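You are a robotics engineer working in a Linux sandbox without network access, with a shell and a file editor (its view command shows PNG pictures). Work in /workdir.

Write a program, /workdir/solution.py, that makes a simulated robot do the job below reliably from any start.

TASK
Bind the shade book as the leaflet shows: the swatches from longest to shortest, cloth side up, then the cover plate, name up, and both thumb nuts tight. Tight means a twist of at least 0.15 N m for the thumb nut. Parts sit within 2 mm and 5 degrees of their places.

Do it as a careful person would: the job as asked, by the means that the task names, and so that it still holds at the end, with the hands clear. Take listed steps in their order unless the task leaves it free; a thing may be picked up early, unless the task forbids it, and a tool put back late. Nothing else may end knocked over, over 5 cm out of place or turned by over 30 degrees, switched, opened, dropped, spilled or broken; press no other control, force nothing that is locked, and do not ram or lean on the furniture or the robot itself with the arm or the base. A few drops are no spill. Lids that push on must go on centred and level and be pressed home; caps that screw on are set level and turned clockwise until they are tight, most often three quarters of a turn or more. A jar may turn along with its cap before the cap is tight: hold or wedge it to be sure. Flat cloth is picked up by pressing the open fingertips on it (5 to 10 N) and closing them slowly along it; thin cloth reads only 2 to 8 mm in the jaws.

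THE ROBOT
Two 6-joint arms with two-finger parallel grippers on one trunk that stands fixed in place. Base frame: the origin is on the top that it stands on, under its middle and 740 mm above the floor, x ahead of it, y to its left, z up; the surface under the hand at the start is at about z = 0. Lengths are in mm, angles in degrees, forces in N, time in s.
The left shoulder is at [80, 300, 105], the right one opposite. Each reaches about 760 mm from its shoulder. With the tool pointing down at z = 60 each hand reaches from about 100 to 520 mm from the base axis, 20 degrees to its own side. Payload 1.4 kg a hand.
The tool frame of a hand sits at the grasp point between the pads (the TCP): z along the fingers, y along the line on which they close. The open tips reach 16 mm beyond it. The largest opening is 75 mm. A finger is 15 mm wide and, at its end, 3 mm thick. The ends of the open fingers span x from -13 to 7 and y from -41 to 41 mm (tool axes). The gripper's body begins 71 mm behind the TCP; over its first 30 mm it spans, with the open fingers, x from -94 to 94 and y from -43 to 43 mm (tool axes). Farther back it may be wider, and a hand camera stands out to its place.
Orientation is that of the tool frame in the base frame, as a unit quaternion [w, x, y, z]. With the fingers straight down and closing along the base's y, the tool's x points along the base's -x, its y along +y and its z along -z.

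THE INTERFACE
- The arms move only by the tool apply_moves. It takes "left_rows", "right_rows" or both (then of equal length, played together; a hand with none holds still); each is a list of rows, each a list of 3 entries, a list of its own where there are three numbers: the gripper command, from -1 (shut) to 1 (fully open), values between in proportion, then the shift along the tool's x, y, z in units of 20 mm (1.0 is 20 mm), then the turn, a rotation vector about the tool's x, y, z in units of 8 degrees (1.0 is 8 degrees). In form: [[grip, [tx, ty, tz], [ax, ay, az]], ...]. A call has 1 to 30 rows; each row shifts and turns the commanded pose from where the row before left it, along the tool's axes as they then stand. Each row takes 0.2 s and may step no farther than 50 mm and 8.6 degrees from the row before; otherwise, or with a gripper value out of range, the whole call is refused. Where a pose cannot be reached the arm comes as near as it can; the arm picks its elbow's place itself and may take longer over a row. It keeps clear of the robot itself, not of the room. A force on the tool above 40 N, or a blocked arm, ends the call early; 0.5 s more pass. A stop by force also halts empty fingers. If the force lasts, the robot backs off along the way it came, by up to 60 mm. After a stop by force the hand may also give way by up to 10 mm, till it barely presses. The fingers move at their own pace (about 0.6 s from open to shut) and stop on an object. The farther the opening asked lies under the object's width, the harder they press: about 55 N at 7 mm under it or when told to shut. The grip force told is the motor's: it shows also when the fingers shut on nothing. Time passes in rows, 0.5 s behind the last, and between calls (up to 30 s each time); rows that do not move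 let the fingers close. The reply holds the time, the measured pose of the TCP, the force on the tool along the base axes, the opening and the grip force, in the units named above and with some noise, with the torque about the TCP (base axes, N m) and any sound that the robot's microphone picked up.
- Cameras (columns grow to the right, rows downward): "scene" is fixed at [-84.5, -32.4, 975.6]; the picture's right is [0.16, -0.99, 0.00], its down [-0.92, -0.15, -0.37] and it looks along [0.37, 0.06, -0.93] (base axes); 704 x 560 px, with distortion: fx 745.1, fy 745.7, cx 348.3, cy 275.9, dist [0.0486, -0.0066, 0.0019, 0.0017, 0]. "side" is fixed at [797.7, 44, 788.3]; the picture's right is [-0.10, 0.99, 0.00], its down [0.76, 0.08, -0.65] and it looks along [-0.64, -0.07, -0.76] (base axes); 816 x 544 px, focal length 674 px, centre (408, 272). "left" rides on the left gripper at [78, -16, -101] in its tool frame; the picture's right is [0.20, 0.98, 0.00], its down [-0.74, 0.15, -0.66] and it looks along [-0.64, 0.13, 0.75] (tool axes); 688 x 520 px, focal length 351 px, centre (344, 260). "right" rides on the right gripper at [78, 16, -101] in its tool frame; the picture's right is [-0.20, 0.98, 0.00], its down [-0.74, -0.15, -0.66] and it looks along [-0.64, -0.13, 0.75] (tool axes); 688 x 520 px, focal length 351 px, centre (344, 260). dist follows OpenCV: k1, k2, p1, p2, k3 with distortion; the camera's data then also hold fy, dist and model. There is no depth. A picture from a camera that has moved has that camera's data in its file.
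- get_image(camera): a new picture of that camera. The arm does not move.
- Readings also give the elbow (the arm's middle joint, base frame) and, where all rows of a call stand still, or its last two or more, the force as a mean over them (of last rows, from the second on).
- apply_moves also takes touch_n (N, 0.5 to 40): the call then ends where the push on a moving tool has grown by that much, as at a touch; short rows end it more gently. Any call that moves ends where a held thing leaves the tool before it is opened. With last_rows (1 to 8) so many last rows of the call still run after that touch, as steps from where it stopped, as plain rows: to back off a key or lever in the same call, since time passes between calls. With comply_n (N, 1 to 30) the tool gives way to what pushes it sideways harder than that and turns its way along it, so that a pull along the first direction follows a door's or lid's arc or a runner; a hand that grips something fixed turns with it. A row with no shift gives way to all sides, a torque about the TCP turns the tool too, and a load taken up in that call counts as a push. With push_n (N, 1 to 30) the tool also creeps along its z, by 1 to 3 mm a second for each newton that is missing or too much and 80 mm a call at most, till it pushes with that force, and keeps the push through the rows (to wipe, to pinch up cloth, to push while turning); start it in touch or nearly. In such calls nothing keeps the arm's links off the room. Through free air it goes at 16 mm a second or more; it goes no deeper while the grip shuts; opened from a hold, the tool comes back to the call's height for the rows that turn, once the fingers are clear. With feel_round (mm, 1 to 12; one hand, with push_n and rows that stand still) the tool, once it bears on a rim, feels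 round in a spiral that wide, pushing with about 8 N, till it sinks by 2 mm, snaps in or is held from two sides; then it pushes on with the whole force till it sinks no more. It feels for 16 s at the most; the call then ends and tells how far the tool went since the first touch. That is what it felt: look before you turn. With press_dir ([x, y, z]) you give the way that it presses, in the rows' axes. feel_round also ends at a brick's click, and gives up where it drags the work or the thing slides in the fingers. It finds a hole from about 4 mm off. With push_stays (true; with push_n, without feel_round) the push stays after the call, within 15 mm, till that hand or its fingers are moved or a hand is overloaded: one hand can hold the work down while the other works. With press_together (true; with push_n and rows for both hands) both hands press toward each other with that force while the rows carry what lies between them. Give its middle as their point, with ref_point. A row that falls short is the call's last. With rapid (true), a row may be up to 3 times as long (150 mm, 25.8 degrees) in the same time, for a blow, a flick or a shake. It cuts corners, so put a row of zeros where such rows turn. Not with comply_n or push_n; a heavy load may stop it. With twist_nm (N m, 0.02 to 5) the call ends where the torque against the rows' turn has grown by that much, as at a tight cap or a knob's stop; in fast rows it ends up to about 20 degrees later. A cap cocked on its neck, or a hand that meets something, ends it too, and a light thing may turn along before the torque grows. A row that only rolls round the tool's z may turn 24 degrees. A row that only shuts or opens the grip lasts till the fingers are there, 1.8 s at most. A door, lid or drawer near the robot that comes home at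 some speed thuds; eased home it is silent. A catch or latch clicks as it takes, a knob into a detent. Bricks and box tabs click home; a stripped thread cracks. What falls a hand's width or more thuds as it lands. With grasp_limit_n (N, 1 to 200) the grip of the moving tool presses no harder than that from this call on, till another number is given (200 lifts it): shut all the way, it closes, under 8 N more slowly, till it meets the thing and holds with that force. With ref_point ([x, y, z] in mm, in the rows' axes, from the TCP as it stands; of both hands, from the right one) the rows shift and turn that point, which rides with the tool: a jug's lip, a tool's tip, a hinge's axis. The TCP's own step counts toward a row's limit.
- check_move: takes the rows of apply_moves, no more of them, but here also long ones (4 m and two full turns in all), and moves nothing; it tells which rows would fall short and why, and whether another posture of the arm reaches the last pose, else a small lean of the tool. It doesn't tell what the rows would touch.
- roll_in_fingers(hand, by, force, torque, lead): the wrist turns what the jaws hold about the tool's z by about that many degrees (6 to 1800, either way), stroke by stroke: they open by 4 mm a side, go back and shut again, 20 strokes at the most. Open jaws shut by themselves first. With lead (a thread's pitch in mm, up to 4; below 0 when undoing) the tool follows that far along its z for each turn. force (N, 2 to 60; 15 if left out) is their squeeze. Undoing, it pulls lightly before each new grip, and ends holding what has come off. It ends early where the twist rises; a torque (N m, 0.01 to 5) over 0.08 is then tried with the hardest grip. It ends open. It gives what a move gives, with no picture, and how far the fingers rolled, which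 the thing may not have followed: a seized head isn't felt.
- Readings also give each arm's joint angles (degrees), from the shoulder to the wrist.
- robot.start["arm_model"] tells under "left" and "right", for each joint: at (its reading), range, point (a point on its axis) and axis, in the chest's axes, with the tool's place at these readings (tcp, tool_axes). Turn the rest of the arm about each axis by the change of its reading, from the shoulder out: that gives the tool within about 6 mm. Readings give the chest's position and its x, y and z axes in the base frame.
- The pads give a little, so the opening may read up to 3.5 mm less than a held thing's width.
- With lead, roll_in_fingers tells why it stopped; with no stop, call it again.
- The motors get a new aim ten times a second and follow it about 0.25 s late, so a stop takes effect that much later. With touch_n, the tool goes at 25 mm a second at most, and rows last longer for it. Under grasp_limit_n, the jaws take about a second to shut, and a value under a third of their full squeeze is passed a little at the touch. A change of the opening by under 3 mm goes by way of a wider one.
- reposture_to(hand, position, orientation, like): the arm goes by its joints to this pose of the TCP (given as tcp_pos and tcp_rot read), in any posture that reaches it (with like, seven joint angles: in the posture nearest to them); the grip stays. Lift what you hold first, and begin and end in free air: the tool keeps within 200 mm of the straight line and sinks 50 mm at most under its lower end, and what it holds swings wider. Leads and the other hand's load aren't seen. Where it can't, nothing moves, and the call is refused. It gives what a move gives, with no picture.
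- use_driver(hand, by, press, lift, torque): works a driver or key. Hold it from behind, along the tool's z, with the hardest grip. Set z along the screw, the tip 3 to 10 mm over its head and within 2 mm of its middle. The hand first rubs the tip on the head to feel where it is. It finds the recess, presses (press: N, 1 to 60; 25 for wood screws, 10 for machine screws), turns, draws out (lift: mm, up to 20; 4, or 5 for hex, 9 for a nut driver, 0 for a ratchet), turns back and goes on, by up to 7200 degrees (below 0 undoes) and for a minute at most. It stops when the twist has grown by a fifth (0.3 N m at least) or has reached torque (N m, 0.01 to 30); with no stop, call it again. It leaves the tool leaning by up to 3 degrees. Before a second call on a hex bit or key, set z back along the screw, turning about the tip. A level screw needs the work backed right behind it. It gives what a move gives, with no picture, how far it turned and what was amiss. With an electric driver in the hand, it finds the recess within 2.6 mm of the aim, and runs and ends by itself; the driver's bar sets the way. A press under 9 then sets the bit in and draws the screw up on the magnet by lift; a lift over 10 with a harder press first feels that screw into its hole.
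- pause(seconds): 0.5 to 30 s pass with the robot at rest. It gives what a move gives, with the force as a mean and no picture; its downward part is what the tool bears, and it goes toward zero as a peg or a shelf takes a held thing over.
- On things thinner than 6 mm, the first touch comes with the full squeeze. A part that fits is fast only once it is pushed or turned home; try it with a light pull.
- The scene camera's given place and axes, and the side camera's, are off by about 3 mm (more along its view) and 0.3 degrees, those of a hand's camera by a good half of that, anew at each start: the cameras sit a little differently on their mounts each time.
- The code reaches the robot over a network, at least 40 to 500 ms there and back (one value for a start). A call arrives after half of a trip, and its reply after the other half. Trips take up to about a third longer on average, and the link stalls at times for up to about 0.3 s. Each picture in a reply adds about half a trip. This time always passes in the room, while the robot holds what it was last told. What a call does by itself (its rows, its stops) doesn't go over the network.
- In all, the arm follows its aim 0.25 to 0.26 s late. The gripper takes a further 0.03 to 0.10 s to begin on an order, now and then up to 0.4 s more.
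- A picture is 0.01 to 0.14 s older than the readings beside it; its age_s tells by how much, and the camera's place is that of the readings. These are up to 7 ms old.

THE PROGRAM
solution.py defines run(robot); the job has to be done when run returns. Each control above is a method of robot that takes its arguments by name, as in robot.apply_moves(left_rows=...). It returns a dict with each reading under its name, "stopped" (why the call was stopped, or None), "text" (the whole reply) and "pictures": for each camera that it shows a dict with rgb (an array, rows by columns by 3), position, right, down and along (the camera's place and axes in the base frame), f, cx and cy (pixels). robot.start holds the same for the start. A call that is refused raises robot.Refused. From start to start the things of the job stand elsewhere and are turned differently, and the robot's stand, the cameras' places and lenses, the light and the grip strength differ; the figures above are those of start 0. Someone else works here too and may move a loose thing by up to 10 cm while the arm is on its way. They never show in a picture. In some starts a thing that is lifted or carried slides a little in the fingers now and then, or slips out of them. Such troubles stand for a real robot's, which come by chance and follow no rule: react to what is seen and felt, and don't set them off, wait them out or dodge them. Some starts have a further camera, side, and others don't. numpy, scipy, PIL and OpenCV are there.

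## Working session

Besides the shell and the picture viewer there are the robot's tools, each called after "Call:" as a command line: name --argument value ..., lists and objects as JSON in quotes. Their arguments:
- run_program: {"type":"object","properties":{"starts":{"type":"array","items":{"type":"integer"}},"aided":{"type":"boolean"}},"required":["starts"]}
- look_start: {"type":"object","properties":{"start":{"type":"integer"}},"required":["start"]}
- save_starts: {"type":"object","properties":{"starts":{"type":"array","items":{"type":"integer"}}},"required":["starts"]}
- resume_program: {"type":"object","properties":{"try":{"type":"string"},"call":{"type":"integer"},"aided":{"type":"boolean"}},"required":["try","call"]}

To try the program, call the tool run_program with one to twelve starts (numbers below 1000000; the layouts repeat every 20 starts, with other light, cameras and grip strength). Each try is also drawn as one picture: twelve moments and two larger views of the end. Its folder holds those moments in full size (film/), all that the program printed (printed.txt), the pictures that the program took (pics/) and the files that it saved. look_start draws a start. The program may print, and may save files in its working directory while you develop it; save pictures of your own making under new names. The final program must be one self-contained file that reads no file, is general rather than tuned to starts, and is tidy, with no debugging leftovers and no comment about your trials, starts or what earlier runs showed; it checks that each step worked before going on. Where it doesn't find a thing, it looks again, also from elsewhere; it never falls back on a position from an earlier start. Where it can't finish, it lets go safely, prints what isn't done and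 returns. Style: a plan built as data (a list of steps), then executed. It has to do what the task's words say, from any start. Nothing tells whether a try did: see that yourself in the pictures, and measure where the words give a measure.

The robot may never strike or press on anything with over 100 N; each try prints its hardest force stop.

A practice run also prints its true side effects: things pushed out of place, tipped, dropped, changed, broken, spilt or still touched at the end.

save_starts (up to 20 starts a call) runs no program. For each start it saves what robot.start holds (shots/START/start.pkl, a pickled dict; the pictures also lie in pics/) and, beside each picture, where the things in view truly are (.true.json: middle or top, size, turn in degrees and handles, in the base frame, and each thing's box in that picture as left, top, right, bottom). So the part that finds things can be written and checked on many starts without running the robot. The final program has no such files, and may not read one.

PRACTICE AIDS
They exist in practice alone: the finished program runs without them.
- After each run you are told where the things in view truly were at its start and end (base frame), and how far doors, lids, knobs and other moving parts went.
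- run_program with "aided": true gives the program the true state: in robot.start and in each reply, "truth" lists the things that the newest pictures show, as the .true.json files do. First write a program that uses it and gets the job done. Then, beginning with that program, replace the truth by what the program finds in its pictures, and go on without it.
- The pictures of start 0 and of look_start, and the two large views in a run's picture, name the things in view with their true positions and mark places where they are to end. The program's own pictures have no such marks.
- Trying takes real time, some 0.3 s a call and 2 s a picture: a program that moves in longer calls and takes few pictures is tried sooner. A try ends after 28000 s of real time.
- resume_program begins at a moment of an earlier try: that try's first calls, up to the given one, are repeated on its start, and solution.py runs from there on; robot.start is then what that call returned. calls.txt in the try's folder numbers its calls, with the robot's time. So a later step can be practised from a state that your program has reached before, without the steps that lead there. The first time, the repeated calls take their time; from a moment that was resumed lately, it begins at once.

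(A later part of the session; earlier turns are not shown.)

```bash
cd /workdir/src; cat p4_job.py p5_plates.py dbg.py
```

```text
# ---------------------------------------------------------------- the scene

TABLE = (40.0, 640.0, -560.0, 560.0)
TRAVEL_HEIGHT = 98.0
NUT_PINCH = np.array([-1.5, 0.0, 10.5])  # where a nut's head sits between the pads
POSTS = {'far': HOLE_X, 'near': -HOLE_X}
ARM_BEARINGS = (30, 50, 5)  # where the arms are parked for one look of the scene camera after another
SEARCH_POINTS = [(x, side * y) for side in (-1, 1) for x, y in (
    (120, 400), (260, 480), (450, 420), (290, 290), (130, 190), (150, 30), (320, 110), (470, 160))]


@functools.cache
def hand_outline(opening):
    """Points on the hand, in the tool's frame, and the room that each should keep."""
    points = []
    for z in (14.7, 11, 7, 2, -4, -10, -20, -30, -40, -52):
        thickness, far = np.interp(-z, (-14.7, 8, 52), (2.7, 7, 36)), -6.3 - 0.82 * (14.7 - z)
        points += [(x, side * (opening / 2 + y), z) for x in np.linspace(far, 5.5, 5) for y in (0, thickness) for side in (-1, 1)]
    points += [(x, y, z) for x, z in ((-94, -71), (-45, -71), (10, -71), (94, -88)) for y in (-43, 0, 43)]
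    points = np.array(points)
    return points, np.interp(-points[:, 2], (-14.7, -11, 0, 60), (0, 1.2, 3, 9))


def lean_for(hold):
    """The lean at which the hand holds its load upright."""
    return float(np.degrees(np.arctan2(-hold[0, 2], -hold[2, 2])))


class Scene:
    """What is known of the things on the table, and the looks that keep it up to date."""

    def __init__(self, robot):
        self.robot = robot
        self.arms = [Arm(robot, side, robot.start) for side in ('right', 'left')]
        self.board, self.back, self.posts = Board(), Back(), Posts()
        self.plates = {name: Plate(name) for name in LENGTH}
        self.fixtures = Body('table and trunk', [], [], [[-300, -900, -50, 900, 900, 0], [-45, -45, 0, 45, 45, 900]])
        self.leaflet = Body('leaflet', [], [], [[0, -245, 0, 20, 245, 320]])
        self.known, self.stack, self.mounted = [], [], {}
        self.scene_fix = np.eye(4)

    def forget(self, thing):
        self.known = [body for body in self.known if body is not thing]
        self.mounted = {post: nut for post, nut in self.mounted.items() if nut is not thing}
        thing.landmark = False

    def others(self, thing):
        return [body for body in (*self.known, self.fixtures, self.leaflet) if body is not thing]

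    def hand_room(self, tool, opening, but, shifts=np.zeros((1, 3))):
        """How far the hand, shifted by each of the shifts, is from everything but one thing, beyond its margins."""
        (points, margins), others = hand_outline(opening), self.others(but)
        points = carry(tool, points)
        free, reach = room(points, others) - margins, np.linalg.norm(shifts, axis=1).max()
        near = free <= free.min() + 2 * reach
        return (room((points[near] + shifts[:, None]).reshape(-1, 3), others).reshape(len(shifts), -1) - margins[near]).min(1).squeeze()

    def clear_for(self, arm):
        for other in self.arms:
            if other is not arm and other.parked != ARM_BEARINGS[0]:
                other.park(ARM_BEARINGS[0])

    def picture(self, camera):
        return View(self.robot.get_image(camera=camera)['pictures'][camera])

    def overview(self, bearing=ARM_BEARINGS[0]):
        """The scene camera's picture, with the arms out of the way."""
        for arm in self.arms:
            if arm.parked != bearing:
                arm.park(bearing)
        view = self.picture('scene')
        view.T = self.scene_fix @ view.T
        return view

    def close_views(self, point, distance):
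        """Looks at a point with a hand's camera, from one side after another; yields the pictures."""
        for arm in sorted(self.arms, key=lambda a: np.linalg.norm(point[:2] - a.chain.foot)):
            for turn in (0, -55, 55):
                for back, lean in itertools.product((distance, 70), (15, 0, 30, -15, -30, 42)):
                    tool = backed(pose(hand_axes(bearing_of(point[:2] - arm.chain.foot) + turn, lean), point), back)
                    if arm.suits(tool, OPEN, SELF_ROOM) and self.hand_room(tool, OPEN, None) > 10:
                        self.clear_for(arm)
                        arm.opening = OPEN
                        arm.travel(tool, TRAVEL_HEIGHT)
                        yield self.look(arm)
                        break

    def searching(self):
        """Yields picture after picture to find something in: the scene camera's first, then the hands' from all round."""
        for bearing in ARM_BEARINGS:
            yield self.overview(bearing)
        if 'side' in self.robot.start['pictures']:
            yield self.picture('side')
        for x, y in SEARCH_POINTS:
            yield from itertools.islice(self.close_views(np.array([x, y, 0.0]), 170), 1)

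    def lay_out(self, T):
        self.board.T = T
        self.back.T = self.posts.T = self.board.cradle()
        self.leaflet.T = T @ pose(rot([0, np.radians(28), 0]), (172, 0, -BOARD_TOP))
        for plate in self.plates.values():
            plate.T = self.board.risers(plate)

    def survey(self):
        """Finds the board, and which plates lie on their risers."""
        view, plates = self.overview(), list(self.plates.values())
        best, found = 0.45, None
        for T in candidates(view, self.back, TABLE, BOARD_TOP + BACK_THICKNESS, range(-88, 90, 4)):
            self.lay_out(T @ pose(t=(-CRADLE, 0, -BACK_THICKNESS)))
            things = (self.board, *plates)
            for reaches in ((10, 7, 4), (4, 3, 2)):
                share = Fit(view, things, things, {things: spread((6, 6, 4, 0.3, 0.3, 2))}, reaches).share()
            if share > best:
                best, found = share, self.board.T
        if found is None:
            raise Trouble('the board is not in sight')
        self.lay_out(level(*found[:2, 3], BOARD_TOP, yaw_of(found)))
        self.scene_fix = self.board.T @ inv(found) @ self.scene_fix
        view.T = self.board.T @ inv(found) @ view.T
        self.known = [self.board, self.back, self.posts, *plates]
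        note('survey', best, self.board.T[:3, 3], yaw_of(self.board.T))
        self.review(view)

    def review(self, view, but=None):
        """Checks in the scene camera's picture that the waiting plates still lie where they did."""
        for plate in self.plates.values():
            if plate in self.known and plate not in self.stack and plate is not but:
                before = plate.T
                fit = Fit(view, self.known, [plate], {plate: spread((3, 3, 0.1, 0.1, 0.1, 2))}, (6, 4, 2))
                if fit.sought.get(plate, 0) < 40 or (fit.share() > 0.55 and np.abs(fit.step * [1, 1, 0, 0, 0, 80]).max() < 1.3):
                    plate.T = before
                    continue
                note('review', plate.name, fit.share(), fit.step)
                plate.landmark = False
                if fit.share() < 0.55:
                    self.forget(plate)
                    self.spot(view, plate)

    def fit_plate(self, view, plate, guesses, doubt, reaches):
        """Fits a plate that may lie anyhow, from each of the guesses; gives the best fit."""
        best = None
        for plate.T in guesses:
            Fit(view, self.known, [plate], {plate: doubt}, reaches)
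            fit = Fit(view, self.known, [plate], {plate: doubt}, (4, 3, 2))
            if plate.T[2, 2] > 0 and (best is None or fit.total() > best[0].total()):
                best = fit, plate.T
        fit, plate.T = best or (fit, plate.T)
        return fit

    def spot(self, view, plate):
        """Searches the scene camera's whole picture for a plate, and lets it come to rest on what lies below."""
        guesses = [plate.tipped(T, roll, 0) for T in candidates(view, plate, TABLE, 28, range(0, 360, 6), count=4)
                   for roll in (0, -25, 25, -50, 50)]
        if not guesses or self.fit_plate(view, plate, guesses, spread((5, 5, 6, 10, 10, 5)), (7, 5, 3)).total() < 0.4 * len(plate.edges):
            return False
        ray, under = unit(plate.T[:3, 3] - view.eye), plate.underside()
        below = [body for body in self.others(plate) if body is not self.posts]
        shift = next((s for s in range(-40, 40) if room(under + s * ray, below).min() < 0), 0)
        plate.T, plate.landmark = pose(t=shift * ray) @ plate.T, False
        self.known.append(plate)
        note('spot', plate.name, plate.T[:3, 3], np.degrees(rotvec(plate.T[:3, :3])), shift)
        return True

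    def calibrate(self, arm, view):
        """Finds where the hand's camera sits from where it shows the fingertips."""
        tips, best = Fingertips(arm.gap), 0.55
        for offset in [(0, 0, 0), (0, 2.5, 0), (0, -2.5, 0), (2, 0, 2), (-2, 0, -2)]:
            tips.T = arm.reading @ pose(t=offset)
            share = Fit(view, [], [tips], {tips: spread((3, 3, 3, 0.01, 0.01, 0.01))}, (12, 8, 5, 3, 2)).share()
            if share > best:
                best, arm.camera, arm.calibrated = share, inv(tips.T) @ view.T, share > 0.75

    def look(self, arm):
        """Takes a picture with the hand's camera and finds from it where the hand and its load truly are."""
        view = self.picture(arm.side)
        arm.reading = view.T @ inv(arm.nominal_camera)
        if not arm.calibrated and arm.gap > 60:
            self.calibrate(arm, view)
        doubt = arm.drift.arrive(arm.joints)
        view.T, view.pivot = arm.tool() @ arm.camera, arm.tool()[:3, 3]
        view.cover_gripper(arm.tool(), arm.gap)
        if arm.load:
            self.see_load(arm, view)
        guess, scenery = view.T, [body for body in self.known if body.landmark]
        fit = Fit(view, self.known, scenery, {view: doubt}, (8, 5, 3, 2))
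        if not arm.located or (fit.share() < 0.45 and sum(fit.sought.values()) > 150):
            view.T = guess
            aim_by_colour(view, scenery)
            Fit(view, self.known, scenery, {view: spread((6, 6, 6, 3, 3, 3))}, (12, 8, 5))
            step, view.T = motion(guess, view.T, view.pivot), guess
            wider = Fit(view, self.known, scenery, {view: doubt}, (5, 3, 2), step)
            if wider.total() > max(90, fit.total()):
                fit = wider
        view.sure = fit.share() > 0.45 and fit.total() > (20 if arm.located else 90)
        view.fit = fit
        if view.sure:
            arm.drift.learn(fit.step, np.linalg.inv(fit.information))
            arm.located = True
        view.T = arm.tool() @ arm.camera
        if arm.load:
            arm.load.T = arm.held()
        return view

    def see_load(self, arm, view):
        """Finds how the load lies in the fingers."""
        load, tool = arm.load, arm.tool()
        close = (0.4, 0.3, 0.4, 0.5, 1, 0.5) if isinstance(load, Nut) else (3, 1, 3, 3, 4, 2)
        trials = [(close, 0, 0)] + [((3, 1, 3, 3, 6, 2), dx, turn) for dx in (0, -7, 7) for turn in (0, -10, 10, -22, 22)]
        best, found = 0.0, None
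        for sigmas, dx, turn in trials:
            load.T = moved(tool @ arm.hold, np.r_[tool[:3, 0] * dx, tool[:3, 1] * np.radians(turn)], carry(tool, NUT_PINCH))
            share = Fit(view, [], [load], {load: spread(sigmas, tool[:3, :3])}, (12, 8, 5, 3, 2)).share()
            if share > best:
                best, found = share, load.T
            if best > 0.75:
                break
        view.held = best
        if best < 0.45:
            raise Trouble(f'the {load.name} is not seen in the fingers')
        load.T, arm.hold = found, inv(tool) @ found

    def refit_book(self, view):
        """The back has some play in its cradle: finds where it lies now."""
        book = (self.back, self.posts, *self.stack, *self.mounted.values())
        Fit(view, self.known, [body for body in self.known if body.landmark],
            {view: spread((0.5, 0.5, 0.5, 0.1, 0.1, 0.1)), book: spread((0.7, 0.7, 0.01, 0.01, 0.01, 0.25))}, (4, 3, 2))
        note('book', (inv(self.board.cradle()) @ self.back.T)[:3, 3], yaw_of(self.back.T) - yaw_of(self.board.T))

    def align(self, arm, goal, span):
        """Hovers with the load over the goal, so that lowering it takes it there."""
        for _ in range(6):
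            view = self.look(arm)
            error, height = arm.miss(goal, span), arm.held()[2, 3] - goal[2, 3]
            off = np.hypot(*error[:2]) + abs(error[2])
            note('hover', error, height, np.degrees(rotvec(arm.held()[:3, :3])))
            if not view.sure:
                raise Trouble('the board is not seen from over the posts')
            if off > 5 or tilt_of(arm.lowered(height) @ arm.held()) > 3 or height < 4:
                arm.settle(inv(arm.lowered(15)) @ goal @ inv(arm.hold))
            elif arm.trim(goal, span) and off < 1.2:
                return

    def thread(self, arm, meet, span, sunk):
        """Slips the load over the posts, whose tips it reaches at the pose `meet`, by more than `sunk`."""
        arm.travel(raised(meet, 16) @ inv(arm.hold), TRAVEL_HEIGHT + 4)
        for _ in range(3):
            self.align(arm, meet, span)
            arm.lower(arm.held()[2, 3] - meet[2, 3] + 11)
            for width in (0.8, 1.6, 2.6, None):
                note('in', (inv(meet) @ arm.held())[:3, 3], np.degrees(rotvec(arm.held()[:3, :3])))
                if arm.held()[2, 3] < meet[2, 3] - sunk:
                    return
                if width:
                    arm.scrub(width)
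            arm.settle(raised(meet, 16) @ inv(arm.hold))
        raise Trouble(f'the {arm.load.name} does not go on')


# ---------------------------------------------------------------- the plates

def plate_hold(plate, x, aside, lean, under):
    """The tool's pose on a plate, with the fingertips reaching so far under its underside."""
    tip = FINGER_END * np.cos(np.radians(lean)) + 5.8 * abs(np.sin(np.radians(lean)))
    return pose(hand_axes(0, lean), (x, aside, tip - plate.thickness - under))


class PlateWork:
    """Takes a plate from wherever it lies and slips it on the posts."""

    def __init__(self, scene):
        self.scene, self.misses = scene, {}

    def seat(self, plate):
        """Where the plate belongs."""
        return raised(self.scene.back.T, sum(p.thickness for p in self.scene.stack) + plate.thickness)

    def find(self, plate):
        scene = self.scene
        for i, view in enumerate(scene.searching()):
            if scene.spot(view, plate):
                if i < len(ARM_BEARINGS):
                    scene.review(view, but=plate)
                if self.inspect(plate, view.eye):
                    return
                scene.forget(plate)
        raise Trouble(f'the {plate.name} plate is not in sight')

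    def inspect(self, plate, eye):
        """Looks closely at a plate that a camera at `eye` has spotted, to tell its height and tilt."""
        point = carry(plate.T, [plate.middle / 2 - 15, 0, 0])
        guesses = [pose(t=unit(point - eye) * shift) @ plate.tipped(plate.T, roll, 0)
                   for shift in (0, -9, 9, -20) for roll in (0, -18, 18, -36, 36)]
        for view in itertools.islice(self.scene.close_views(point, 80), 3):
            fit = self.scene.fit_plate(view, plate, guesses, spread((5, 5, 5, 8, 8, 4)), (14, 10, 6))
            note('inspect', fit.share(), fit.total(), plate.T[:3, 3], np.degrees(rotvec(plate.T[:3, :3])))
            if fit.share() > 0.5:
                return True
            plate.T = guesses[0]
        return False

    def grasp(self, plate):
        """The best way to take the plate: the arm, the tool's pose on it, the opening, and whether it can go straight on."""
        scene, spots = self.scene, {-8.0, 14.0, *np.arange(-32.0, plate.tail + 10, -22)}
        tried = self.misses.get(plate, [])
        options = [(abs(lean - 14) + 0.2 * abs(x + 8) + 0.5 * (OPEN - opening) + abs(aside)
                    + 25 * sum(abs(x - t[0]) < 15 for t in tried) + 15 * sum(abs(lean - t[1]) < 8 for t in tried)
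                    - 0.02 * arm.sign * (plate.T[1, 3] - scene.back.T[1, 3]), arm, x, lean, opening, aside)
                   for arm in scene.arms for x in spots for lean in (-20, -10, 0, 7, *range(14, 37, 3))
                   for opening, aside in ((OPEN, 0), (66, 0), (66, -2.5), (66, 2.5))]

        @functools.cache
        def depth(x, lean):
            return next((under for under in (3.5, 2, 1, 0, -1, -2) if
                         scene.hand_room(plate.T @ plate_hold(plate, x, 0, lean, under), plate.width + 1, plate) > 0), None)

        @functools.cache
        def reached(arm, x, lean, at_posts):
            hold = plate_hold(plate, x, 0, lean, 3.5)
            poses = (self.seat(plate), raised(scene.back.T, 60)) if at_posts else (plate.T, raised(plate.T, 45))
            return all(q is not None and q[2] > np.radians(48) and arm.self_room(q, OPEN) > 8 for q in (arm.solve(T @ hold) for T in poses))

        best = (np.inf,)
        for cost, arm, x, lean, opening, aside in sorted(options, key=lambda o: o[0]):
            if cost > best[0]:
                break
            under = depth(x, lean)
            if under is None or not reached(arm, x, lean, False):
                continue
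            cramped = max(0.0, 0.5 * (under > 3) - scene.hand_room(plate.T @ plate_hold(plate, x, aside, lean, under), opening + 2, plate))
            direct = x > -40 and under > 1.5 and reached(arm, x, lean, True)
            cost += 12 * cramped + max(0, 2 - under) * (10 + 0.5 * abs(lean)) + 60 * (not direct)
            if cramped < 6 and cost < best[0]:
                best = (cost, arm, x, lean, plate_hold(plate, x, aside, lean, min(3.5, under + 2)), opening, direct, under, cramped)
        if len(best) == 1:
            return None
        note('grasp', best[0], best[1].side, best[2:4], best[4][1, 3], best[5:])
        return best[1:7]

    def pick(self, plate):
        scene = self.scene
        grasp = self.grasp(plate)
        if grasp is None:
            scene.forget(plate)
            raise Trouble(f'no hand can get at the {plate.name} plate')
        arm, x, lean, hold, opening, direct = grasp
        scene.clear_for(arm)
        arm.opening = opening
        arm.travel(plate.T @ raised(hold, 26 if arm.located else 55), TRAVEL_HEIGHT)
        for _ in range(3):
            view = scene.look(arm)
            doubt = spread((3, 3, 1.5, 1, 1, 2) if plate.landmark else (3, 3, 3, 3, 2, 2))
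            if Fit(view, scene.known, [plate], {plate: doubt}, (8, 5, 3, 2)).share() < 0.5:
                scene.forget(plate)
                raise Trouble(f'the {plate.name} plate is not where it was')
            off = (inv(plate.T) @ arm.tool() - hold)[:3, 3]
            if np.hypot(*off[:2]) < 5 and off[2] < 36:
                break
            arm.settle(plate.T @ raised(hold, 26))
        plate.landmark = False
        arm.descend(plate.T @ hold)
        if not direct:
            arm.set_opening(plate.width + 5)
            arm.sink_to((plate.T @ hold)[2, 3])
        arm.hold = inv(arm.tool()) @ plate.T
        note('closing', inv(arm.hold)[:3, 3] - hold[:3, 3])
        if carry(inv(arm.hold), [(x, 0, FINGER_END) for x in (-6, 6)])[:, 2].min() < -0.5:
            arm.set_opening(0)
        if arm.opening or not arm.spans(plate):
            self.misses.setdefault(plate, []).append((x, lean))
            scene.forget(plate)
            raise Trouble(f'the fingers missed the {plate.name} plate')
        arm.load, arm.hold[1, 3] = plate, arm.hold[1, 3] - (arm.hold @ [x, 0, 0, 1])[1]
        if not direct:
            self.misses.setdefault(plate, []).append((x, lean))
        return arm, direct

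    def put_back(self, arm):
        """Lays the held plate on its own risers, from where it can be taken afresh."""
        scene, plate = self.scene, arm.load
        home = scene.board.risers(plate)
        arm.glide(raised(arm.tool(), max(0.0, TRAVEL_HEIGHT - arm.tool()[2, 3])), 12)
        scene.look(arm)
        height = arm.tool()[2, 3] + max(0.0, 68 - plate.underside()[:, 2].min())
        arm.travel(raised(home, 24) @ inv(arm.hold), height)
        scene.look(arm)
        arm.descend(home @ inv(arm.hold))
        note('put back', (inv(home) @ arm.held())[:3, 3], np.degrees(rotvec(arm.held()[:3, :3])))
        plate.T = level(*arm.held()[:2, 3], home[2, 3], yaw_of(arm.held()))
        self.misses.pop(plate, None)
        arm.let_go(30)

    def in_place(self, plate):
        off = (inv(self.seat(plate)) @ plate.T)[:3, 3]
        return np.hypot(*off[:2]) < 3 and off[2] < 2.5 and abs(yaw_of(inv(self.seat(plate)) @ plate.T)) < 3

    def slip_on(self, arm):
        scene, plate = self.scene, arm.load
        scene.thread(arm, raised(scene.back.T, POST_HEIGHT + plate.thickness - 1), HOLE_X, 4)
        low = raised(self.seat(plate), 3) @ inv(arm.hold)
        arm.glide(low, 5)
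        arm.sink_to(low[2, 3] + 2)
        note('down', (inv(self.seat(plate)) @ arm.held())[:3, 3], np.degrees(rotvec(arm.held()[:3, :3])))
        arm.let_go(TRAVEL_HEIGHT - arm.tool()[2, 3])
        plate.T = self.seat(plate)
        view = scene.look(arm)
        share = Fit(view, scene.known, [plate], {plate: spread((3, 3, 3, 2, 2, 2))}, (8, 5, 3, 2)).share()
        note('placed', share, (inv(self.seat(plate)) @ plate.T)[:3, 3], np.degrees(rotvec(plate.T[:3, :3])))
        if share < 0.5 or not self.in_place(plate):
            scene.forget(plate)
            raise Trouble(f'the {plate.name} plate does not lie in its place')
        return view

    def bind(self, name):
        scene, plate, view = self.scene, self.scene.plates[name], None
        if plate not in scene.known:
            self.find(plate)
        for _ in range(4):
            if self.in_place(plate):
                plate.T, plate.landmark = self.seat(plate), True
                scene.stack.append(plate)
                return scene.refit_book(view) if view else None
            arm, direct = self.pick(plate)
            view = self.slip_on(arm) if direct else self.put_back(arm)
        raise Trouble(f'no hand reaches both the {plate.name} plate and the posts')


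# ---- dev only
import pickle as _pk, traceback as _tb, time as _time
np.set_printoptions(precision=2, suppress=True, linewidth=200)
_LOG=[]; _OUT=open('out.txt','w'); _N=[0]; _LAST={}; _MOVES=[]
def note(*a):
    print(f'[{_N[0]}|p{len(_LOG)-1}|{_LAST.get("r",{}).get("t",0):.0f}s]',*[round(float(x),2) if isinstance(x,float) else x for x in a],file=_OUT,flush=True)
class _Spy:
    def __init__(s,r): s.r=r; s.Refused=r.Refused; s.start=r.start
    def __getattr__(s,n):
        f=getattr(s.r,n)
        def g(**k):
            o=f(**k); _N[0]+=1
            if n=='get_image':
                p=dict(o['pictures'][k['camera']],rgb=None); _LOG.append(dict(tag=str(_N[0]),cam=k['camera'],pic=p,truth=o.get('truth'),r=_LAST.get('r')))
            elif 'left_tcp_pos' in o:
                _LAST['r']={a:b for a,b in o.items() if a not in('pictures','text','truth')}
                _MOVES.append((_N[0],n,k,_LAST['r']))
                if o.get('stopped'): note('STOP',n,o['stopped'])
                extra=[l for l in o['text'].split('\n') if not l.startswith(('left','right','chest','t:','stopped','truth'))]
                if extra: note('TEXT',extra)
            elif 'short' in o.get('text',''): note('CHECK',o['text'][-150:])
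            return o
        return g
_look=Scene.look
def _look2(self,arm,*a,**k):
    _cur=len(_LOG)
    try: v=_look(self,arm,*a,**k)
    finally:
        if len(_LOG)>_cur: _LOG[-1].update(T=arm.tool()@arm.camera,bodies=[(b.name,b.T.copy()) for b in self.known],tool=arm.tool(),load=arm.load.name if arm.load else None,hold=arm.hold.copy(),camera=arm.camera,gap=arm.gap)
    f=v.fit; sd=np.sqrt(np.diag(np.linalg.inv(f.information)))[:3]
    note('  look',arm.side[0],'' if v.sure else 'UNSURE',arm.tool()[:3,3].round(1),'d',f.step[:3].round(1),np.degrees(f.step[3:]).round(1),'sd',sd.round(2),' '.join(f'{b.name[:3]}{f.matched[b]:.0f}/{n}' for b,n in f.sought.items() if n>8),
         *(['held',v.held,inv(arm.hold)[:3,3].round(1) if not isinstance(arm.load,Nut) else arm.hold[:3,3].round(1),round(lean_for(arm.hold),1),'gap',arm.gap] if arm.load else []))
    return v
Scene.look=_look2
def _bodies(sc): return [sc.board,sc.back,sc.posts,sc.leaflet,*sc.plates.values()]
def checkpoint(job,label=''):
    sc=job.scene
    nuts=list({id(b):b for b in [*sc.known,*[a.load for a in sc.arms]] if isinstance(b,Nut)}.values())
    B=_bodies(sc)+nuts; ix=lambda b:None if b is None else [id(x) for x in B].index(id(b))
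    st=dict(_START[0]); st['pictures']={c:dict(p,rgb=np.zeros((2,2,3))) for c,p in st['pictures'].items()}
    _pk.dump(dict(start=st,T=[{k:v for k,v in vars(b).items() if k in('T','landmark','turned','twist','torques')} for b in B],known=[ix(b) for b in sc.known],stack=[ix(b) for b in sc.stack],mounted={k:ix(b) for k,b in sc.mounted.items()},fix=sc.scene_fix,n=_N[0],
        arms=[({k:v for k,v in vars(a).items() if k not in('robot','chain','drift','load')},{k:v for k,v in vars(a.drift).items() if k!='chain'},ix(a.load)) for a in sc.arms]),open(f'state_{_N[0]}.pkl','wb'))
    note('CHECKPOINT',_N[0],label)
def restore(robot,path):
    S=_pk.load(open(path,'rb')); robot.start=_START[0]=S['start']; job=Job(robot); sc=job.scene; B=_bodies(sc); B+=[Nut() for _ in S['T'][len(B):]]; _N[0]=S['n']
    for b,T in zip(B,S['T']): vars(b).update(T)
    sc.known,sc.stack=([B[i] for i in S[k]] for k in('known','stack')); sc.mounted={k:B[i] for k,i in S['mounted'].items()}; sc.scene_fix=S['fix']
    for a,(v,d,l) in zip(sc.arms,S['arms']): vars(a).update(v); vars(a.drift).update(d); a.load=None if l is None else B[l]
    return job
_sc=Job.stand_clear
def _sc2(self): _sc(self); checkpoint(self,'clear')
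Job.stand_clear=_sc2
_ov=Scene.overview
def _ov2(self,*a):
    v=_ov(self,*a); _LOG[-1].update(T=v.T.copy(),bodies=[(b.name,b.T.copy()) for b in self.known]); return v
Scene.overview=_ov2
_run=run; _START=[None]
def run(robot):
    t=_time.time(); _START[0]=robot.start
    try: _run(_Spy(robot))
    except Exception: _tb.print_exc(file=_OUT); print('CRASH',_tb.format_exc()[-200:])
    note('real',_time.time()-t,'cpu',_time.process_time())
    _pk.dump((_MOVES,_LOG),open('log.pkl','wb'))
```

```bash
cd /workdir/runs; ls; for d in 017_*; do echo $d; grep -v "CHECK " $d/out.txt | grep -E "stroke|STOP|TROUBLE|resync|on post" | grep -B3 -A2 -E "STOP|on post" | grep -v "^--" | cut -c1-170 | tail -22; done 2>/dev/null | head -150
```

```text
002_start7
003_start1
004_start0
004_start4
005_start4
006_start4
007_start4
008_start0
008_start19
008_start4
009_start4
010_start21
010_start22
010_start24
011_start21
011_start22
011_start23
011_start24
012_start21
013_start41
013_start42
013_start44
013_start47
014_start13
014_start24
014_start4
014_start44
015_start13
015_start24
015_start4
015_start44
016_start44
017_start60
017_start61
017_start63
017_start65
017_start67
017_start73
017_start74
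017_start75
017_start76
017_start77
017_start78
017_start79
017_start60
[705|p78|1200s] stroke 2378.98 0.7 [ 0.05  0.06 -0.1 ] 22.8 [2.77 8.3  1.04] [2.26 0.38 1.56] [0. 0. 0. 0. 0. 0.]
[709|p78|1208s] stroke 2396.0 0.23 [0.02 0.07 0.32] 23.2 [1.04 2.7  1.36] [2.87 1.17 1.45] [-0.08 -1.12  0.47 -0.53  1.66  3.5 ]
[713|p78|1216s] resync right [-0.1  -1.24  0.57 -0.28  2.03  4.15]
[714|p78|1217s] stroke 2421.38 0.05 [0.02 0.03 0.14] 22.3 [0.51 5.56 0.93] [2.85 1.42 1.49] [0. 0. 0. 0. 0. 0.]
[718|p78|1225s] STOP apply_moves stopped in row 6 (right hand): the torque grew by the amount asked; the commanded pose is now the measured one
[718|p78|1225s] stroke 2454.32 0.7 [ 0.08  0.04 -0.21] 22.1 [1.47 6.03 0.33] [3.   1.28 1.66] [0. 0. 0. 0. 0. 0.]
[722|p78|1232s] resync right [-0.17 -1.39  0.96 -1.15  1.76  4.3 ]
[723|p78|1233s] stroke 2470.4 -0.04 [0.06 0.02 0.05] 23.2 [-0.25  4.27  1.44] [2.97 1.44 1.26] [0. 0. 0. 0. 0. 0.]
[727|p78|1241s] STOP apply_moves stopped in row 8 (right hand): the torque grew by the amount asked; the commanded pose is now the measured one
[727|p78|1241s] stroke 2514.35 0.7 [ 0.02 -0.01 -0.27] 21.5 [3.9  9.13 0.77] [2.78 1.45 1.35] [0. 0. 0. 0. 0. 0.]
[731|p78|1249s] resync right [-0.18 -1.55  1.09 -1.32  2.05  5.59]
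[732|p78|1250s] stroke 2529.11 -0.01 [0.   0.   0.08] 23.6 [-0.01  4.03  0.83] [3.33 1.49 1.31] [0. 0. 0. 0. 0. 0.]
[736|p78|1257s] STOP apply_moves stopped in row 8 (right hand): the torque grew by the amount asked; the commanded pose is now the measured one
[736|p78|1257s] stroke 2565.6 0.7 [ 0.06 -0.01 -0.34] 22.4 [1.32 4.19 0.3 ] [2.93 1.36 1.61] [0. 0. 0. 0. 0. 0.]
[738|p78|1260s] TROUBLE fasten ('near',) the near nut does not get tight
[739|p78|1266s] resync right [-2.8  -6.45  7.36 -1.8   0.69  1.98]
[743|p79|1275s] on post 0.82 [-0.15  0.27 -1.09] 0.09
[747|p79|1283s] stroke 2584.45 0.15 [-0.05  0.02  0.24] 22.6 [ 7.52 -1.23 -0.75] [0. 0. 0.] [ 0.34 -1.69  0.95  0.35 -1.11 -1.34]
[751|p79|1291s] STOP apply_moves stopped in row 7 (left hand): the torque grew by the amount asked; the commanded pose is now the measured one
[751|p79|1291s] stroke 2622.39 0.7 [ 0.08 -0.09 -0.21] 22.1 [ 9.64 -4.44 -3.69] [-1.35 -1.61  2.  ] [0. 0. 0. 0. 0. 0.]
[754|p80|1293s] on post 0.87 [ 0.03 -0.38 -1.26] 0.21
[755|p80|1298s] resync left [ 0.7   1.19 -1.91  1.   -1.14 -1.31]
017_start61
[148|p34|278s] resync left [-0.25  0.06 -0.96  0.42  0.04 -0.06]
[174|p39|326s] resync right [ 0.25  0.16 -1.16  0.38  0.02  0.26]
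[214|p49|402s] on post 0.91 [ 0.15 -0.12  5.29] 0.06
[217|p49|411s] stroke 120.13 -0.02 [0.14 0.08 0.06] 23.7 [ 0.19 -0.59 -3.85] [0. 0. 0.] [ 0.22  0.98 -1.04  1.1   1.01  0.62]
[221|p49|424s] stroke 240.41 0.01 [0.09 0.09 0.08] 22.2 [ 2.93 -2.19 -0.83] [ 1.97 -0.86  0.48] [ 0.29  1.08 -0.61  0.83  0.59  0.69]
[281|p49|613s] stroke 2031.74 -0.02 [0.16 0.07 0.06] 22.3 [ 1.43 -1.83 -0.82] [ 5.76 -2.85  3.26] [-0.08  1.34 -1.67  1.38  0.46  0.11]
[285|p49|625s] stroke 2150.73 0.26 [0.11 0.14 0.34] 23.3 [ 1.05 -1.53 -0.62] [ 6.21 -2.83  3.36] [-0.2   1.38 -1.76  1.53  0.66  1.49]
[289|p49|635s] stroke 2168.77 0.36 [-0.12  0.27  0.44] 23.7 [-0.77  1.32  0.91] [ 6.46 -2.86  3.51] [-0.52 -1.16 -0.06 -0.35  0.83  2.03]
[292|p50|638s] on post 0.88 [-0.25  0.17  0.17] 0.19
[295|p51|649s] resync right [ 0.45  1.67 -1.55 -0.14  0.15  0.32]
[322|p57|703s] on post 0.91 [0.24 0.1  4.05] 0.08
[325|p57|711s] stroke 120.35 0.0 [0.12 0.   0.08] 23.7 [-0.18 -0.55 -4.48] [0. 0. 0.] [ 0.31  0.79 -0.95  1.02  1.3   0.52]
[329|p57|724s] stroke 240.61 0.01 [0.13 0.03 0.09] 22.4 [ 2.17 -1.39 -2.74] [1.68 0.12 1.5 ] [ 0.32  0.69 -0.83  0.98  0.69  0.63]
[385|p57|901s] stroke 1908.75 -0.03 [0.18 0.01 0.06] 22.5 [ 1.09 -1.31 -0.68] [ 4.29 -0.59  3.91] [ 0.24  1.17 -1.49  1.32  1.27  0.84]
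[389|p57|913s] stroke 2028.57 0.0 [0.1  0.04 0.09] 23.2 [ 0.24 -1.2   0.41] [ 4.36 -0.3   3.77] [ 0.15  1.5  -1.9   1.61  1.17  0.86]
[393|p57|926s] stroke 2147.5 0.1 [0.15 0.07 0.19] 23.5 [ 0.65 -0.86 -0.69] [ 4.19 -0.14  4.02] [ 0.17  1.49 -2.05  1.97  1.27  1.87]
[397|p57|939s] STOP apply_moves stopped in row 13 (right hand): the torque grew by the amount asked; the commanded pose is now the measured one
[397|p57|939s] stroke 2224.88 0.7 [ 0.01  0.01 -0.02] 22.3 [1.38 0.47 0.8 ] [ 4.3  -0.01  3.83] [0. 0. 0. 0. 0. 0.]
[401|p57|947s] STOP apply_moves stopped in row 4 (right hand): the torque grew by the amount asked; the commanded pose is now the measured one
[401|p57|947s] stroke 2237.19 0.7 [ 0.02  0.07 -0.26] 23.5 [0.47 1.41 2.46] [ 3.79 -0.17  2.98] [0. 0. 0. 0. 0. 0.]
[404|p58|950s] on post 0.8 [ 0.34 -0.1  -0.27] 0.09
[405|p58|956s] resync right [-1.84 -3.99  4.06  0.47  0.87  1.64]
017_start63
[350|p51|724s] stroke 2347.83 0.22 [-0.05  0.12  0.31] 22.3 [ 0.85 -1.93  2.63] [ 3.15 -0.99  0.01] [-0.   -1.44  1.66 -2.38  0.97  3.84]
[354|p51|731s] STOP apply_moves stopped in row 7 (right hand): the torque grew by the amount asked; the commanded pose is now the measured one
[354|p51|731s] stroke 2371.61 0.7 [ 0.04 -0.06 -0.29] 22.4 [0.52 0.3  0.2 ] [ 3.26 -0.51  0.02] [0. 0. 0. 0. 0. 0.]
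[357|p52|734s] on post 0.94 [ 0.21 -0.04 -0.6 ] 0.19
[358|p52|740s] resync right [-2.02 -5.85  6.79 -1.87  0.36  1.83]
[373|p57|770s] resync right [-0.12 -0.65 -0.79 -0.11 -0.27 -0.15]
[387|p59|798s] resync right [-0.26 -0.26 -1.25  0.06 -0.5  -0.24]
[390|p60|802s] on post 0.91 [0.35 0.11 3.88] 0.15
[393|p60|811s] stroke 119.76 0.0 [0.18 0.02 0.08] 23.7 [-1.54 -0.64 -4.7 ] [0. 0. 0.] [ 0.33  1.07 -1.42  1.34  1.55  1.07]
[397|p60|823s] stroke 239.54 0.0 [0.17 0.15 0.08] 22.6 [ 2.23 -2.26 -2.56] [ 1.67 -0.08  1.25] [ 0.45  1.09 -1.2   1.27  0.94  1.28]
[469|p60|1046s] resync right [-0.23 -1.43 -0.83  0.51  1.27  4.29]
[470|p60|1047s] stroke 2264.51 0.02 [0.09 0.06 0.1 ] 21.9 [ 0.28  1.32 -0.74] [ 3.5  -2.13  7.79] [0. 0. 0. 0. 0. 0.]
[474|p60|1056s] TROUBLE fasten ('near',) the fingers find no nut on the near post
[481|p63|1078s] on post 0.84 [ 0.45 -0.1   0.18] 0.09
[484|p63|1084s] STOP apply_moves stopped in row 6 (right hand): the torque grew by the amount asked; the commanded pose is now the measured one
[484|p63|1084s] stroke 25.12 0.7 [ 0.03 -0.01 -0.37] 22.2 [-0.81 -3.52 -3.34] [0. 0. 0.] [0. 0. 0. 0. 0. 0.]
[487|p63|1088s] resync right [-0.   -1.84  1.82 -2.24  1.    4.37]
[489|p63|1092s] stroke 43.99 0.2 [0.02 0.08 0.28] 22.5 [1.27 2.82 0.88] [1.   0.11 0.18] [ 0.04 -1.31  1.03 -0.61  1.21  1.69]
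[493|p63|1099s] STOP apply_moves stopped in row 7 (right hand): the torque grew by the amount asked; the commanded pose is now the measured one
[493|p63|1099s] stroke 75.49 0.7 [ 0.01  0.04 -0.23] 22.3 [ 1.69  2.98 -1.37] [ 1.2  -0.13  1.36] [0. 0. 0. 0. 0. 0.]
[496|p64|1102s] on post 0.91 [ 0.6  -0.3  -0.84] 0.1
[497|p64|1108s] resync right [-2.26 -5.34  6.08  0.11  0.38  1.89]
017_start65
[300|p50|464s] on post 0.89 [0.08 0.37 4.97] 0.11
[303|p50|472s] stroke 120.1 -0.03 [-0.02 -0.08  0.05] 22.4 [-0.23  0.76 -3.24] [0. 0. 0.] [-0.52  1.09 -1.12  1.15 -2.19 -0.97]
[307|p50|485s] stroke 240.31 -0.01 [ 0.   -0.11  0.06] 23.6 [ 0.13  0.32 -2.13] [ 1.35 -0.77  1.32] [-0.42  1.1  -1.07  1.09 -1.89 -0.87]
[367|p50|668s] stroke 2014.8 -0.03 [-0.06 -0.3   0.05] 23.1 [-0.43 -0.29  0.23] [ 2.94 -2.15  1.48] [-0.2   1.48 -1.26  0.8  -1.09 -0.54]
[371|p50|680s] stroke 2133.77 0.21 [-0.03 -0.12  0.28] 22.2 [-0.06 -0.45  0.25] [ 2.83 -2.11  1.29] [-0.19  1.57 -1.39  1.24 -1.09 -1.94]
[375|p50|691s] stroke 2171.12 0.39 [ 0.14 -0.07  0.47] 23.9 [ 0.93 -1.04  0.35] [ 2.73 -2.18  1.47] [-0.13 -1.39  0.75 -1.02 -1.22 -2.9 ]
[378|p51|694s] on post 0.98 [ 0.11 -0.16  0.16] 0.15
[393|p53|723s] resync right [ 0.64  0.05  0.23 -0.13  0.27  0.63]
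[409|p57|752s] resync right [-0.1   0.21 -1.   -0.04  0.02  0.15]
[424|p59|791s] resync left [-0.15  0.41 -0.93 -0.15  0.28  0.17]
[427|p60|795s] on post 0.93 [ 0.42 -0.37  4.63] 0.14
[430|p60|804s] stroke 119.76 0.01 [-0.05  0.03  0.09] 22.9 [-0.64 -0.   -0.77] [0. 0. 0.] [-0.15  1.38 -1.03  1.04 -0.95 -1.05]
[434|p60|816s] stroke 240.07 -0.02 [-0.02 -0.15  0.06] 22.8 [-0.36  1.28 -3.16] [ 1.11 -0.87  1.6 ] [-0.35  1.11 -1.48  1.26 -1.55 -0.54]
[490|p60|987s] stroke 1903.04 0.03 [ 0.11 -0.08  0.1 ] 22.4 [ 0.95  1.51 -0.93] [ 1.08 -0.36  5.56] [-0.08  0.79 -1.42  1.52 -1.35 -0.77]
[494|p60|999s] stroke 2015.59 -0.01 [-0.03 -0.3   0.06] 23.5 [ 0.76  1.5  -0.52] [ 1.43 -0.21  5.82] [-0.18  0.81 -1.44  1.37 -1.38 -0.53]
[498|p60|1011s] stroke 2135.1 0.05 [0.05 0.02 0.12] 22.7 [ 0.58  0.46 -0.22] [ 1.32 -0.54  5.5 ] [-0.18  1.03 -1.55  1.72 -1.35 -1.27]
[502|p60|1024s] STOP apply_moves stopped in row 13 (left hand): the torque grew by the amount asked; the commanded pose is now the measured one
[502|p60|1024s] stroke 2220.29 0.7 [ 0.09 -0.08 -0.23] 23.0 [ 0.29  0.42 -0.51] [ 1.67 -0.61  5.8 ] [0. 0. 0. 0. 0. 0.]
[506|p60|1032s] STOP apply_moves stopped in row 3 (left hand): the torque grew by the amount asked; the commanded pose is now the measured one
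[506|p60|1032s] stroke 2226.59 0.7 [ 0.07  0.07 -0.42] 23.2 [1.42 0.54 3.48] [ 1.88 -1.78  4.25] [0. 0. 0. 0. 0. 0.]
[509|p61|1035s] on post 0.93 [ 0.31 -0.25  0.23] 0.14
[510|p61|1039s] resync left [ 0.89  3.05 -3.91  0.98 -1.4  -2.8 ]
017_start67
[226|p46|418s] on post 0.89 [0.19 0.31 4.99] 0.14
[229|p46|427s] stroke 119.97 0.03 [-0.08 -0.04  0.11] 23.4 [ 0.61 -0.77 -3.12] [0. 0. 0.] [-0.35  0.95 -0.96  1.23 -1.33 -0.91]
[233|p46|438s] stroke 232.09 0.01 [0.01 0.24 0.11] 22.4 [ 0.37 -2.18 -0.02] [-0.87 -0.77 -0.03] [-0.06  1.63 -1.39  1.81 -0.53 -1.19]
[293|p46|616s] stroke 2023.18 -0.06 [0.01 0.39 0.03] 23.5 [-1.81 -2.41 -0.48] [ 1.26 -0.7  -1.23] [-0.36  2.   -1.76  1.59 -0.66 -1.54]
[297|p46|628s] stroke 2141.78 0.18 [-0.04  0.15  0.26] 23.5 [-1.36 -2.31  0.9 ] [ 1.8  -0.63 -1.86] [-0.38  2.   -1.28  1.2  -0.73 -2.44]
[301|p46|639s] stroke 2190.9 0.39 [0.02 0.01 0.48] 22.1 [ 0.41 -2.92  0.27] [ 1.78 -0.56 -1.43] [-0.51 -1.19  0.99 -0.85 -1.48 -3.85]
[304|p47|642s] on post 0.91 [-0.37 -0.83 -0.04] 0.12
[327|p53|704s] resync right [-0.47 -0.23  0.29 -1.04 -0.23 -0.42]
[335|p55|720s] resync right [ 0.43  0.37 -0.97 -0.01  0.01  0.23]
[352|p57|749s] resync right [ 0.1  -0.08 -1.22  0.06 -0.42 -0.11]
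[355|p58|754s] on post 0.87 [0.36 0.31 4.41] 0.15
[358|p58|762s] stroke 120.13 0.05 [0.09 0.03 0.13] 23.5 [-2.37 -0.15 -4.73] [0. 0. 0.] [ 0.3   1.17 -1.62  1.33  1.91  0.7 ]
[362|p58|774s] stroke 224.32 0.01 [0.   0.13 0.12] 22.4 [ 2.74 -0.93 -1.46] [ 2.   -0.    0.98] [ 0.47  1.33 -1.35  1.63  0.94  0.95]
[418|p58|938s] stroke 1885.76 -0.03 [ 0.15 -0.06  0.06] 23.4 [ 1.8  -1.5  -0.06] [4.02 3.29 2.53] [ 0.45  1.77 -2.14  1.54  1.2   1.05]
[422|p58|951s] stroke 2005.78 0.0 [-0.04  0.05  0.09] 23.7 [ 2.24 -1.89  1.35] [3.22 2.57 1.8 ] [ 0.46  1.69 -1.58  1.16  0.9   1.06]
[426|p58|963s] stroke 2125.54 0.0 [-0.05  0.07  0.09] 22.2 [ 2.2  -1.72 -0.31] [3.93 2.7  2.14] [ 0.53  1.98 -2.51  1.99  1.2   1.43]
[430|p58|976s] STOP apply_moves stopped in row 16 (right hand): the torque grew by the amount asked; the commanded pose is now the measured one
[430|p58|976s] stroke 2223.67 0.7 [ 0.1   0.   -0.23] 23.3 [ 2.95 -0.8   2.04] [3.29 3.03 1.56] [0. 0. 0. 0. 0. 0.]
[434|p58|985s] STOP apply_moves stopped in row 4 (right hand): the torque grew by the amount asked; the commanded pose is now the measured one
[434|p58|985s] stroke 2234.77 0.7 [ 0.06  0.09 -0.28] 22.2 [0.36 4.12 1.13] [3.44 1.77 1.39] [0. 0. 0. 0. 0. 0.]
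[437|p59|987s] on post 0.81 [ 0.43  0.04 -0.14] 0.05
[438|p59|994s] resync right [-2.1  -5.28  6.01 -1.41  0.83  1.56]
017_start73
[246|p51|510s] stroke 120.32 -0.01 [0.14 0.08 0.07] 23.6 [ 0.76 -1.28 -4.93] [0. 0. 0.] [ 0.33  0.89 -1.19  1.21  0.88  0.73]
[250|p51|522s] stroke 240.18 -0.02 [-0.09  0.12  0.06] 21.9 [ 2.48 -2.97 -0.41] [ 1.39 -0.97  0.1 ] [ 0.24  1.57 -1.46  1.37  0.17  1.13]
[318|p51|736s] stroke 2192.77 0.45 [ 0.07 -0.02  0.53] 22.2 [ 3.46 -1.71  0.07] [ 3.3  -1.63  0.01] [ 0.23  2.13 -2.36  2.63  1.05  3.55]
[320|p51|742s] resync right [-0.73  2.89 -4.86  5.43 -0.55 -2.01]
[323|p51|747s] stroke 2209.18 0.49 [-0.01  0.15  0.57] 22.2 [ 3.75  5.35 -2.12] [ 2.12 -3.63  2.01] [-0.26 -2.1   1.13  0.09  1.63  3.86]
[326|p52|751s] on post 0.89 [ 0.42 -0.27 -0.19] 0.22
[355|p59|818s] on post 0.84 [0.1  0.14 4.61] 0.11
[358|p59|827s] stroke 120.11 -0.04 [0.14 0.18 0.04] 22.4 [-0.15 -0.8  -4.37] [0. 0. 0.] [ 0.29  1.29 -1.68  1.68  1.14  0.78]
[362|p59|840s] stroke 240.25 0.03 [ 0.15 -0.24  0.09] 23.8 [ 0.65 -1.74 -2.96] [ 2.   -0.21  1.61] [ 0.29  1.24 -1.8   1.61  0.93  0.77]
[426|p59|1040s] stroke 2106.9 -0.01 [0.16 0.   0.08] 23.6 [ 1.93 -1.86 -0.07] [5.82 0.07 4.57] [ 0.13  1.81 -2.63  2.19  0.56  0.61]
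[430|p59|1056s] resync right [ 0.13  1.7  -2.63  2.95  0.91  4.6 ]
[431|p59|1057s] stroke 2223.31 0.06 [0.06 0.05 0.15] 22.2 [ 2.82 -1.48 -0.18] [ 5.8  -0.17  5.  ] [0. 0. 0. 0. 0. 0.]
[435|p59|1069s] STOP apply_moves stopped in row 13 (right hand): the held thing left the tool; the commanded pose is now the measured one
[435|p59|1069s] TROUBLE fasten ('near',) stopped in row 13 (right hand): the held thing left the tool; the commanded pose is now the measured one
[436|p59|1074s] resync right [-2.36 -6.52  7.26 -0.34 -0.5   0.67]
[440|p60|1084s] on post 0.28 [-0.39 -0.04  0.4 ] 0.02
[443|p60|1092s] STOP apply_moves stopped in row 6 (right hand): the torque grew by the amount asked; the commanded pose is now the measured one
[443|p60|1092s] stroke 2254.17 0.7 [-0.03 -0.02 -0.23] 21.9 [ 1.57  4.04 -2.06] [0. 0. 0.] [0. 0. 0. 0. 0. 0.]
[447|p60|1099s] STOP apply_moves stopped in row 3 (right hand): the torque grew by the amount asked; the commanded pose is now the measured one
[447|p60|1099s] stroke 2257.12 0.7 [ 0.06  0.07 -0.46] 23.6 [-1.23  0.99 -1.56] [1.22 0.23 0.97] [0. 0. 0. 0. 0. 0.]
[450|p61|1102s] on post 0.77 [ 0.08  0.01 -0.02] 0.14
[451|p61|1108s] resync right [-2.36 -6.22  7.46 -2.34  0.19  2.37]
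017_start74
[201|p41|368s] stroke 119.82 0.03 [0.13 0.03 0.11] 23.5 [-0.95  1.65 -2.1 ] [0. 0. 0.] [ 0.46  0.95 -0.52  0.79  1.44  0.95]
[205|p41|379s] stroke 232.19 -0.01 [ 0.15 -0.01  0.09] 22.0 [-0.64  0.89 -1.59] [0.02 0.36 0.72] [ 0.5   1.17 -1.01  1.04  1.42  0.92]
[265|p41|555s] stroke 2026.25 0.0 [0.13 0.17 0.09] 23.4 [ 0.13 -0.67 -0.61] [ 0.15  3.18 -0.18] [ 0.71  2.23 -2.35  1.78  1.16  1.  ]
[269|p41|567s] stroke 2145.24 0.16 [0.11 0.07 0.25] 23.2 [ 0.37 -1.24  0.2 ] [-0.29  3.24 -0.53] [ 0.83  2.06 -1.85  1.66  1.27  2.22]
[273|p41|578s] stroke 2200.96 0.38 [0.03 0.   0.47] 22.1 [0.12 0.21 1.16] [-0.27  3.68 -0.88] [ 0.69 -0.8   0.36 -0.71  1.87  3.52]
[276|p42|581s] on post 0.93 [ 0.13 -0.43  0.31] 0.07
[279|p43|593s] resync right [ 0.73 -0.61 -0.15  0.28  0.12  0.88]
[287|p45|625s] resync right [-0.3  -1.42 -0.68 -1.21 -1.05 -0.59]
[316|p53|688s] resync right [-0.06 -0.08 -1.23  0.38 -0.05  0.02]
[331|p56|713s] on post 0.92 [ 0.22 -0.1   4.35] 0.07
[334|p56|720s] stroke 120.18 -0.01 [0.22 0.   0.07] 22.4 [-0.57  0.93 -3.45] [0. 0. 0.] [ 0.25  0.93 -0.95  1.11  1.55  0.62]
```

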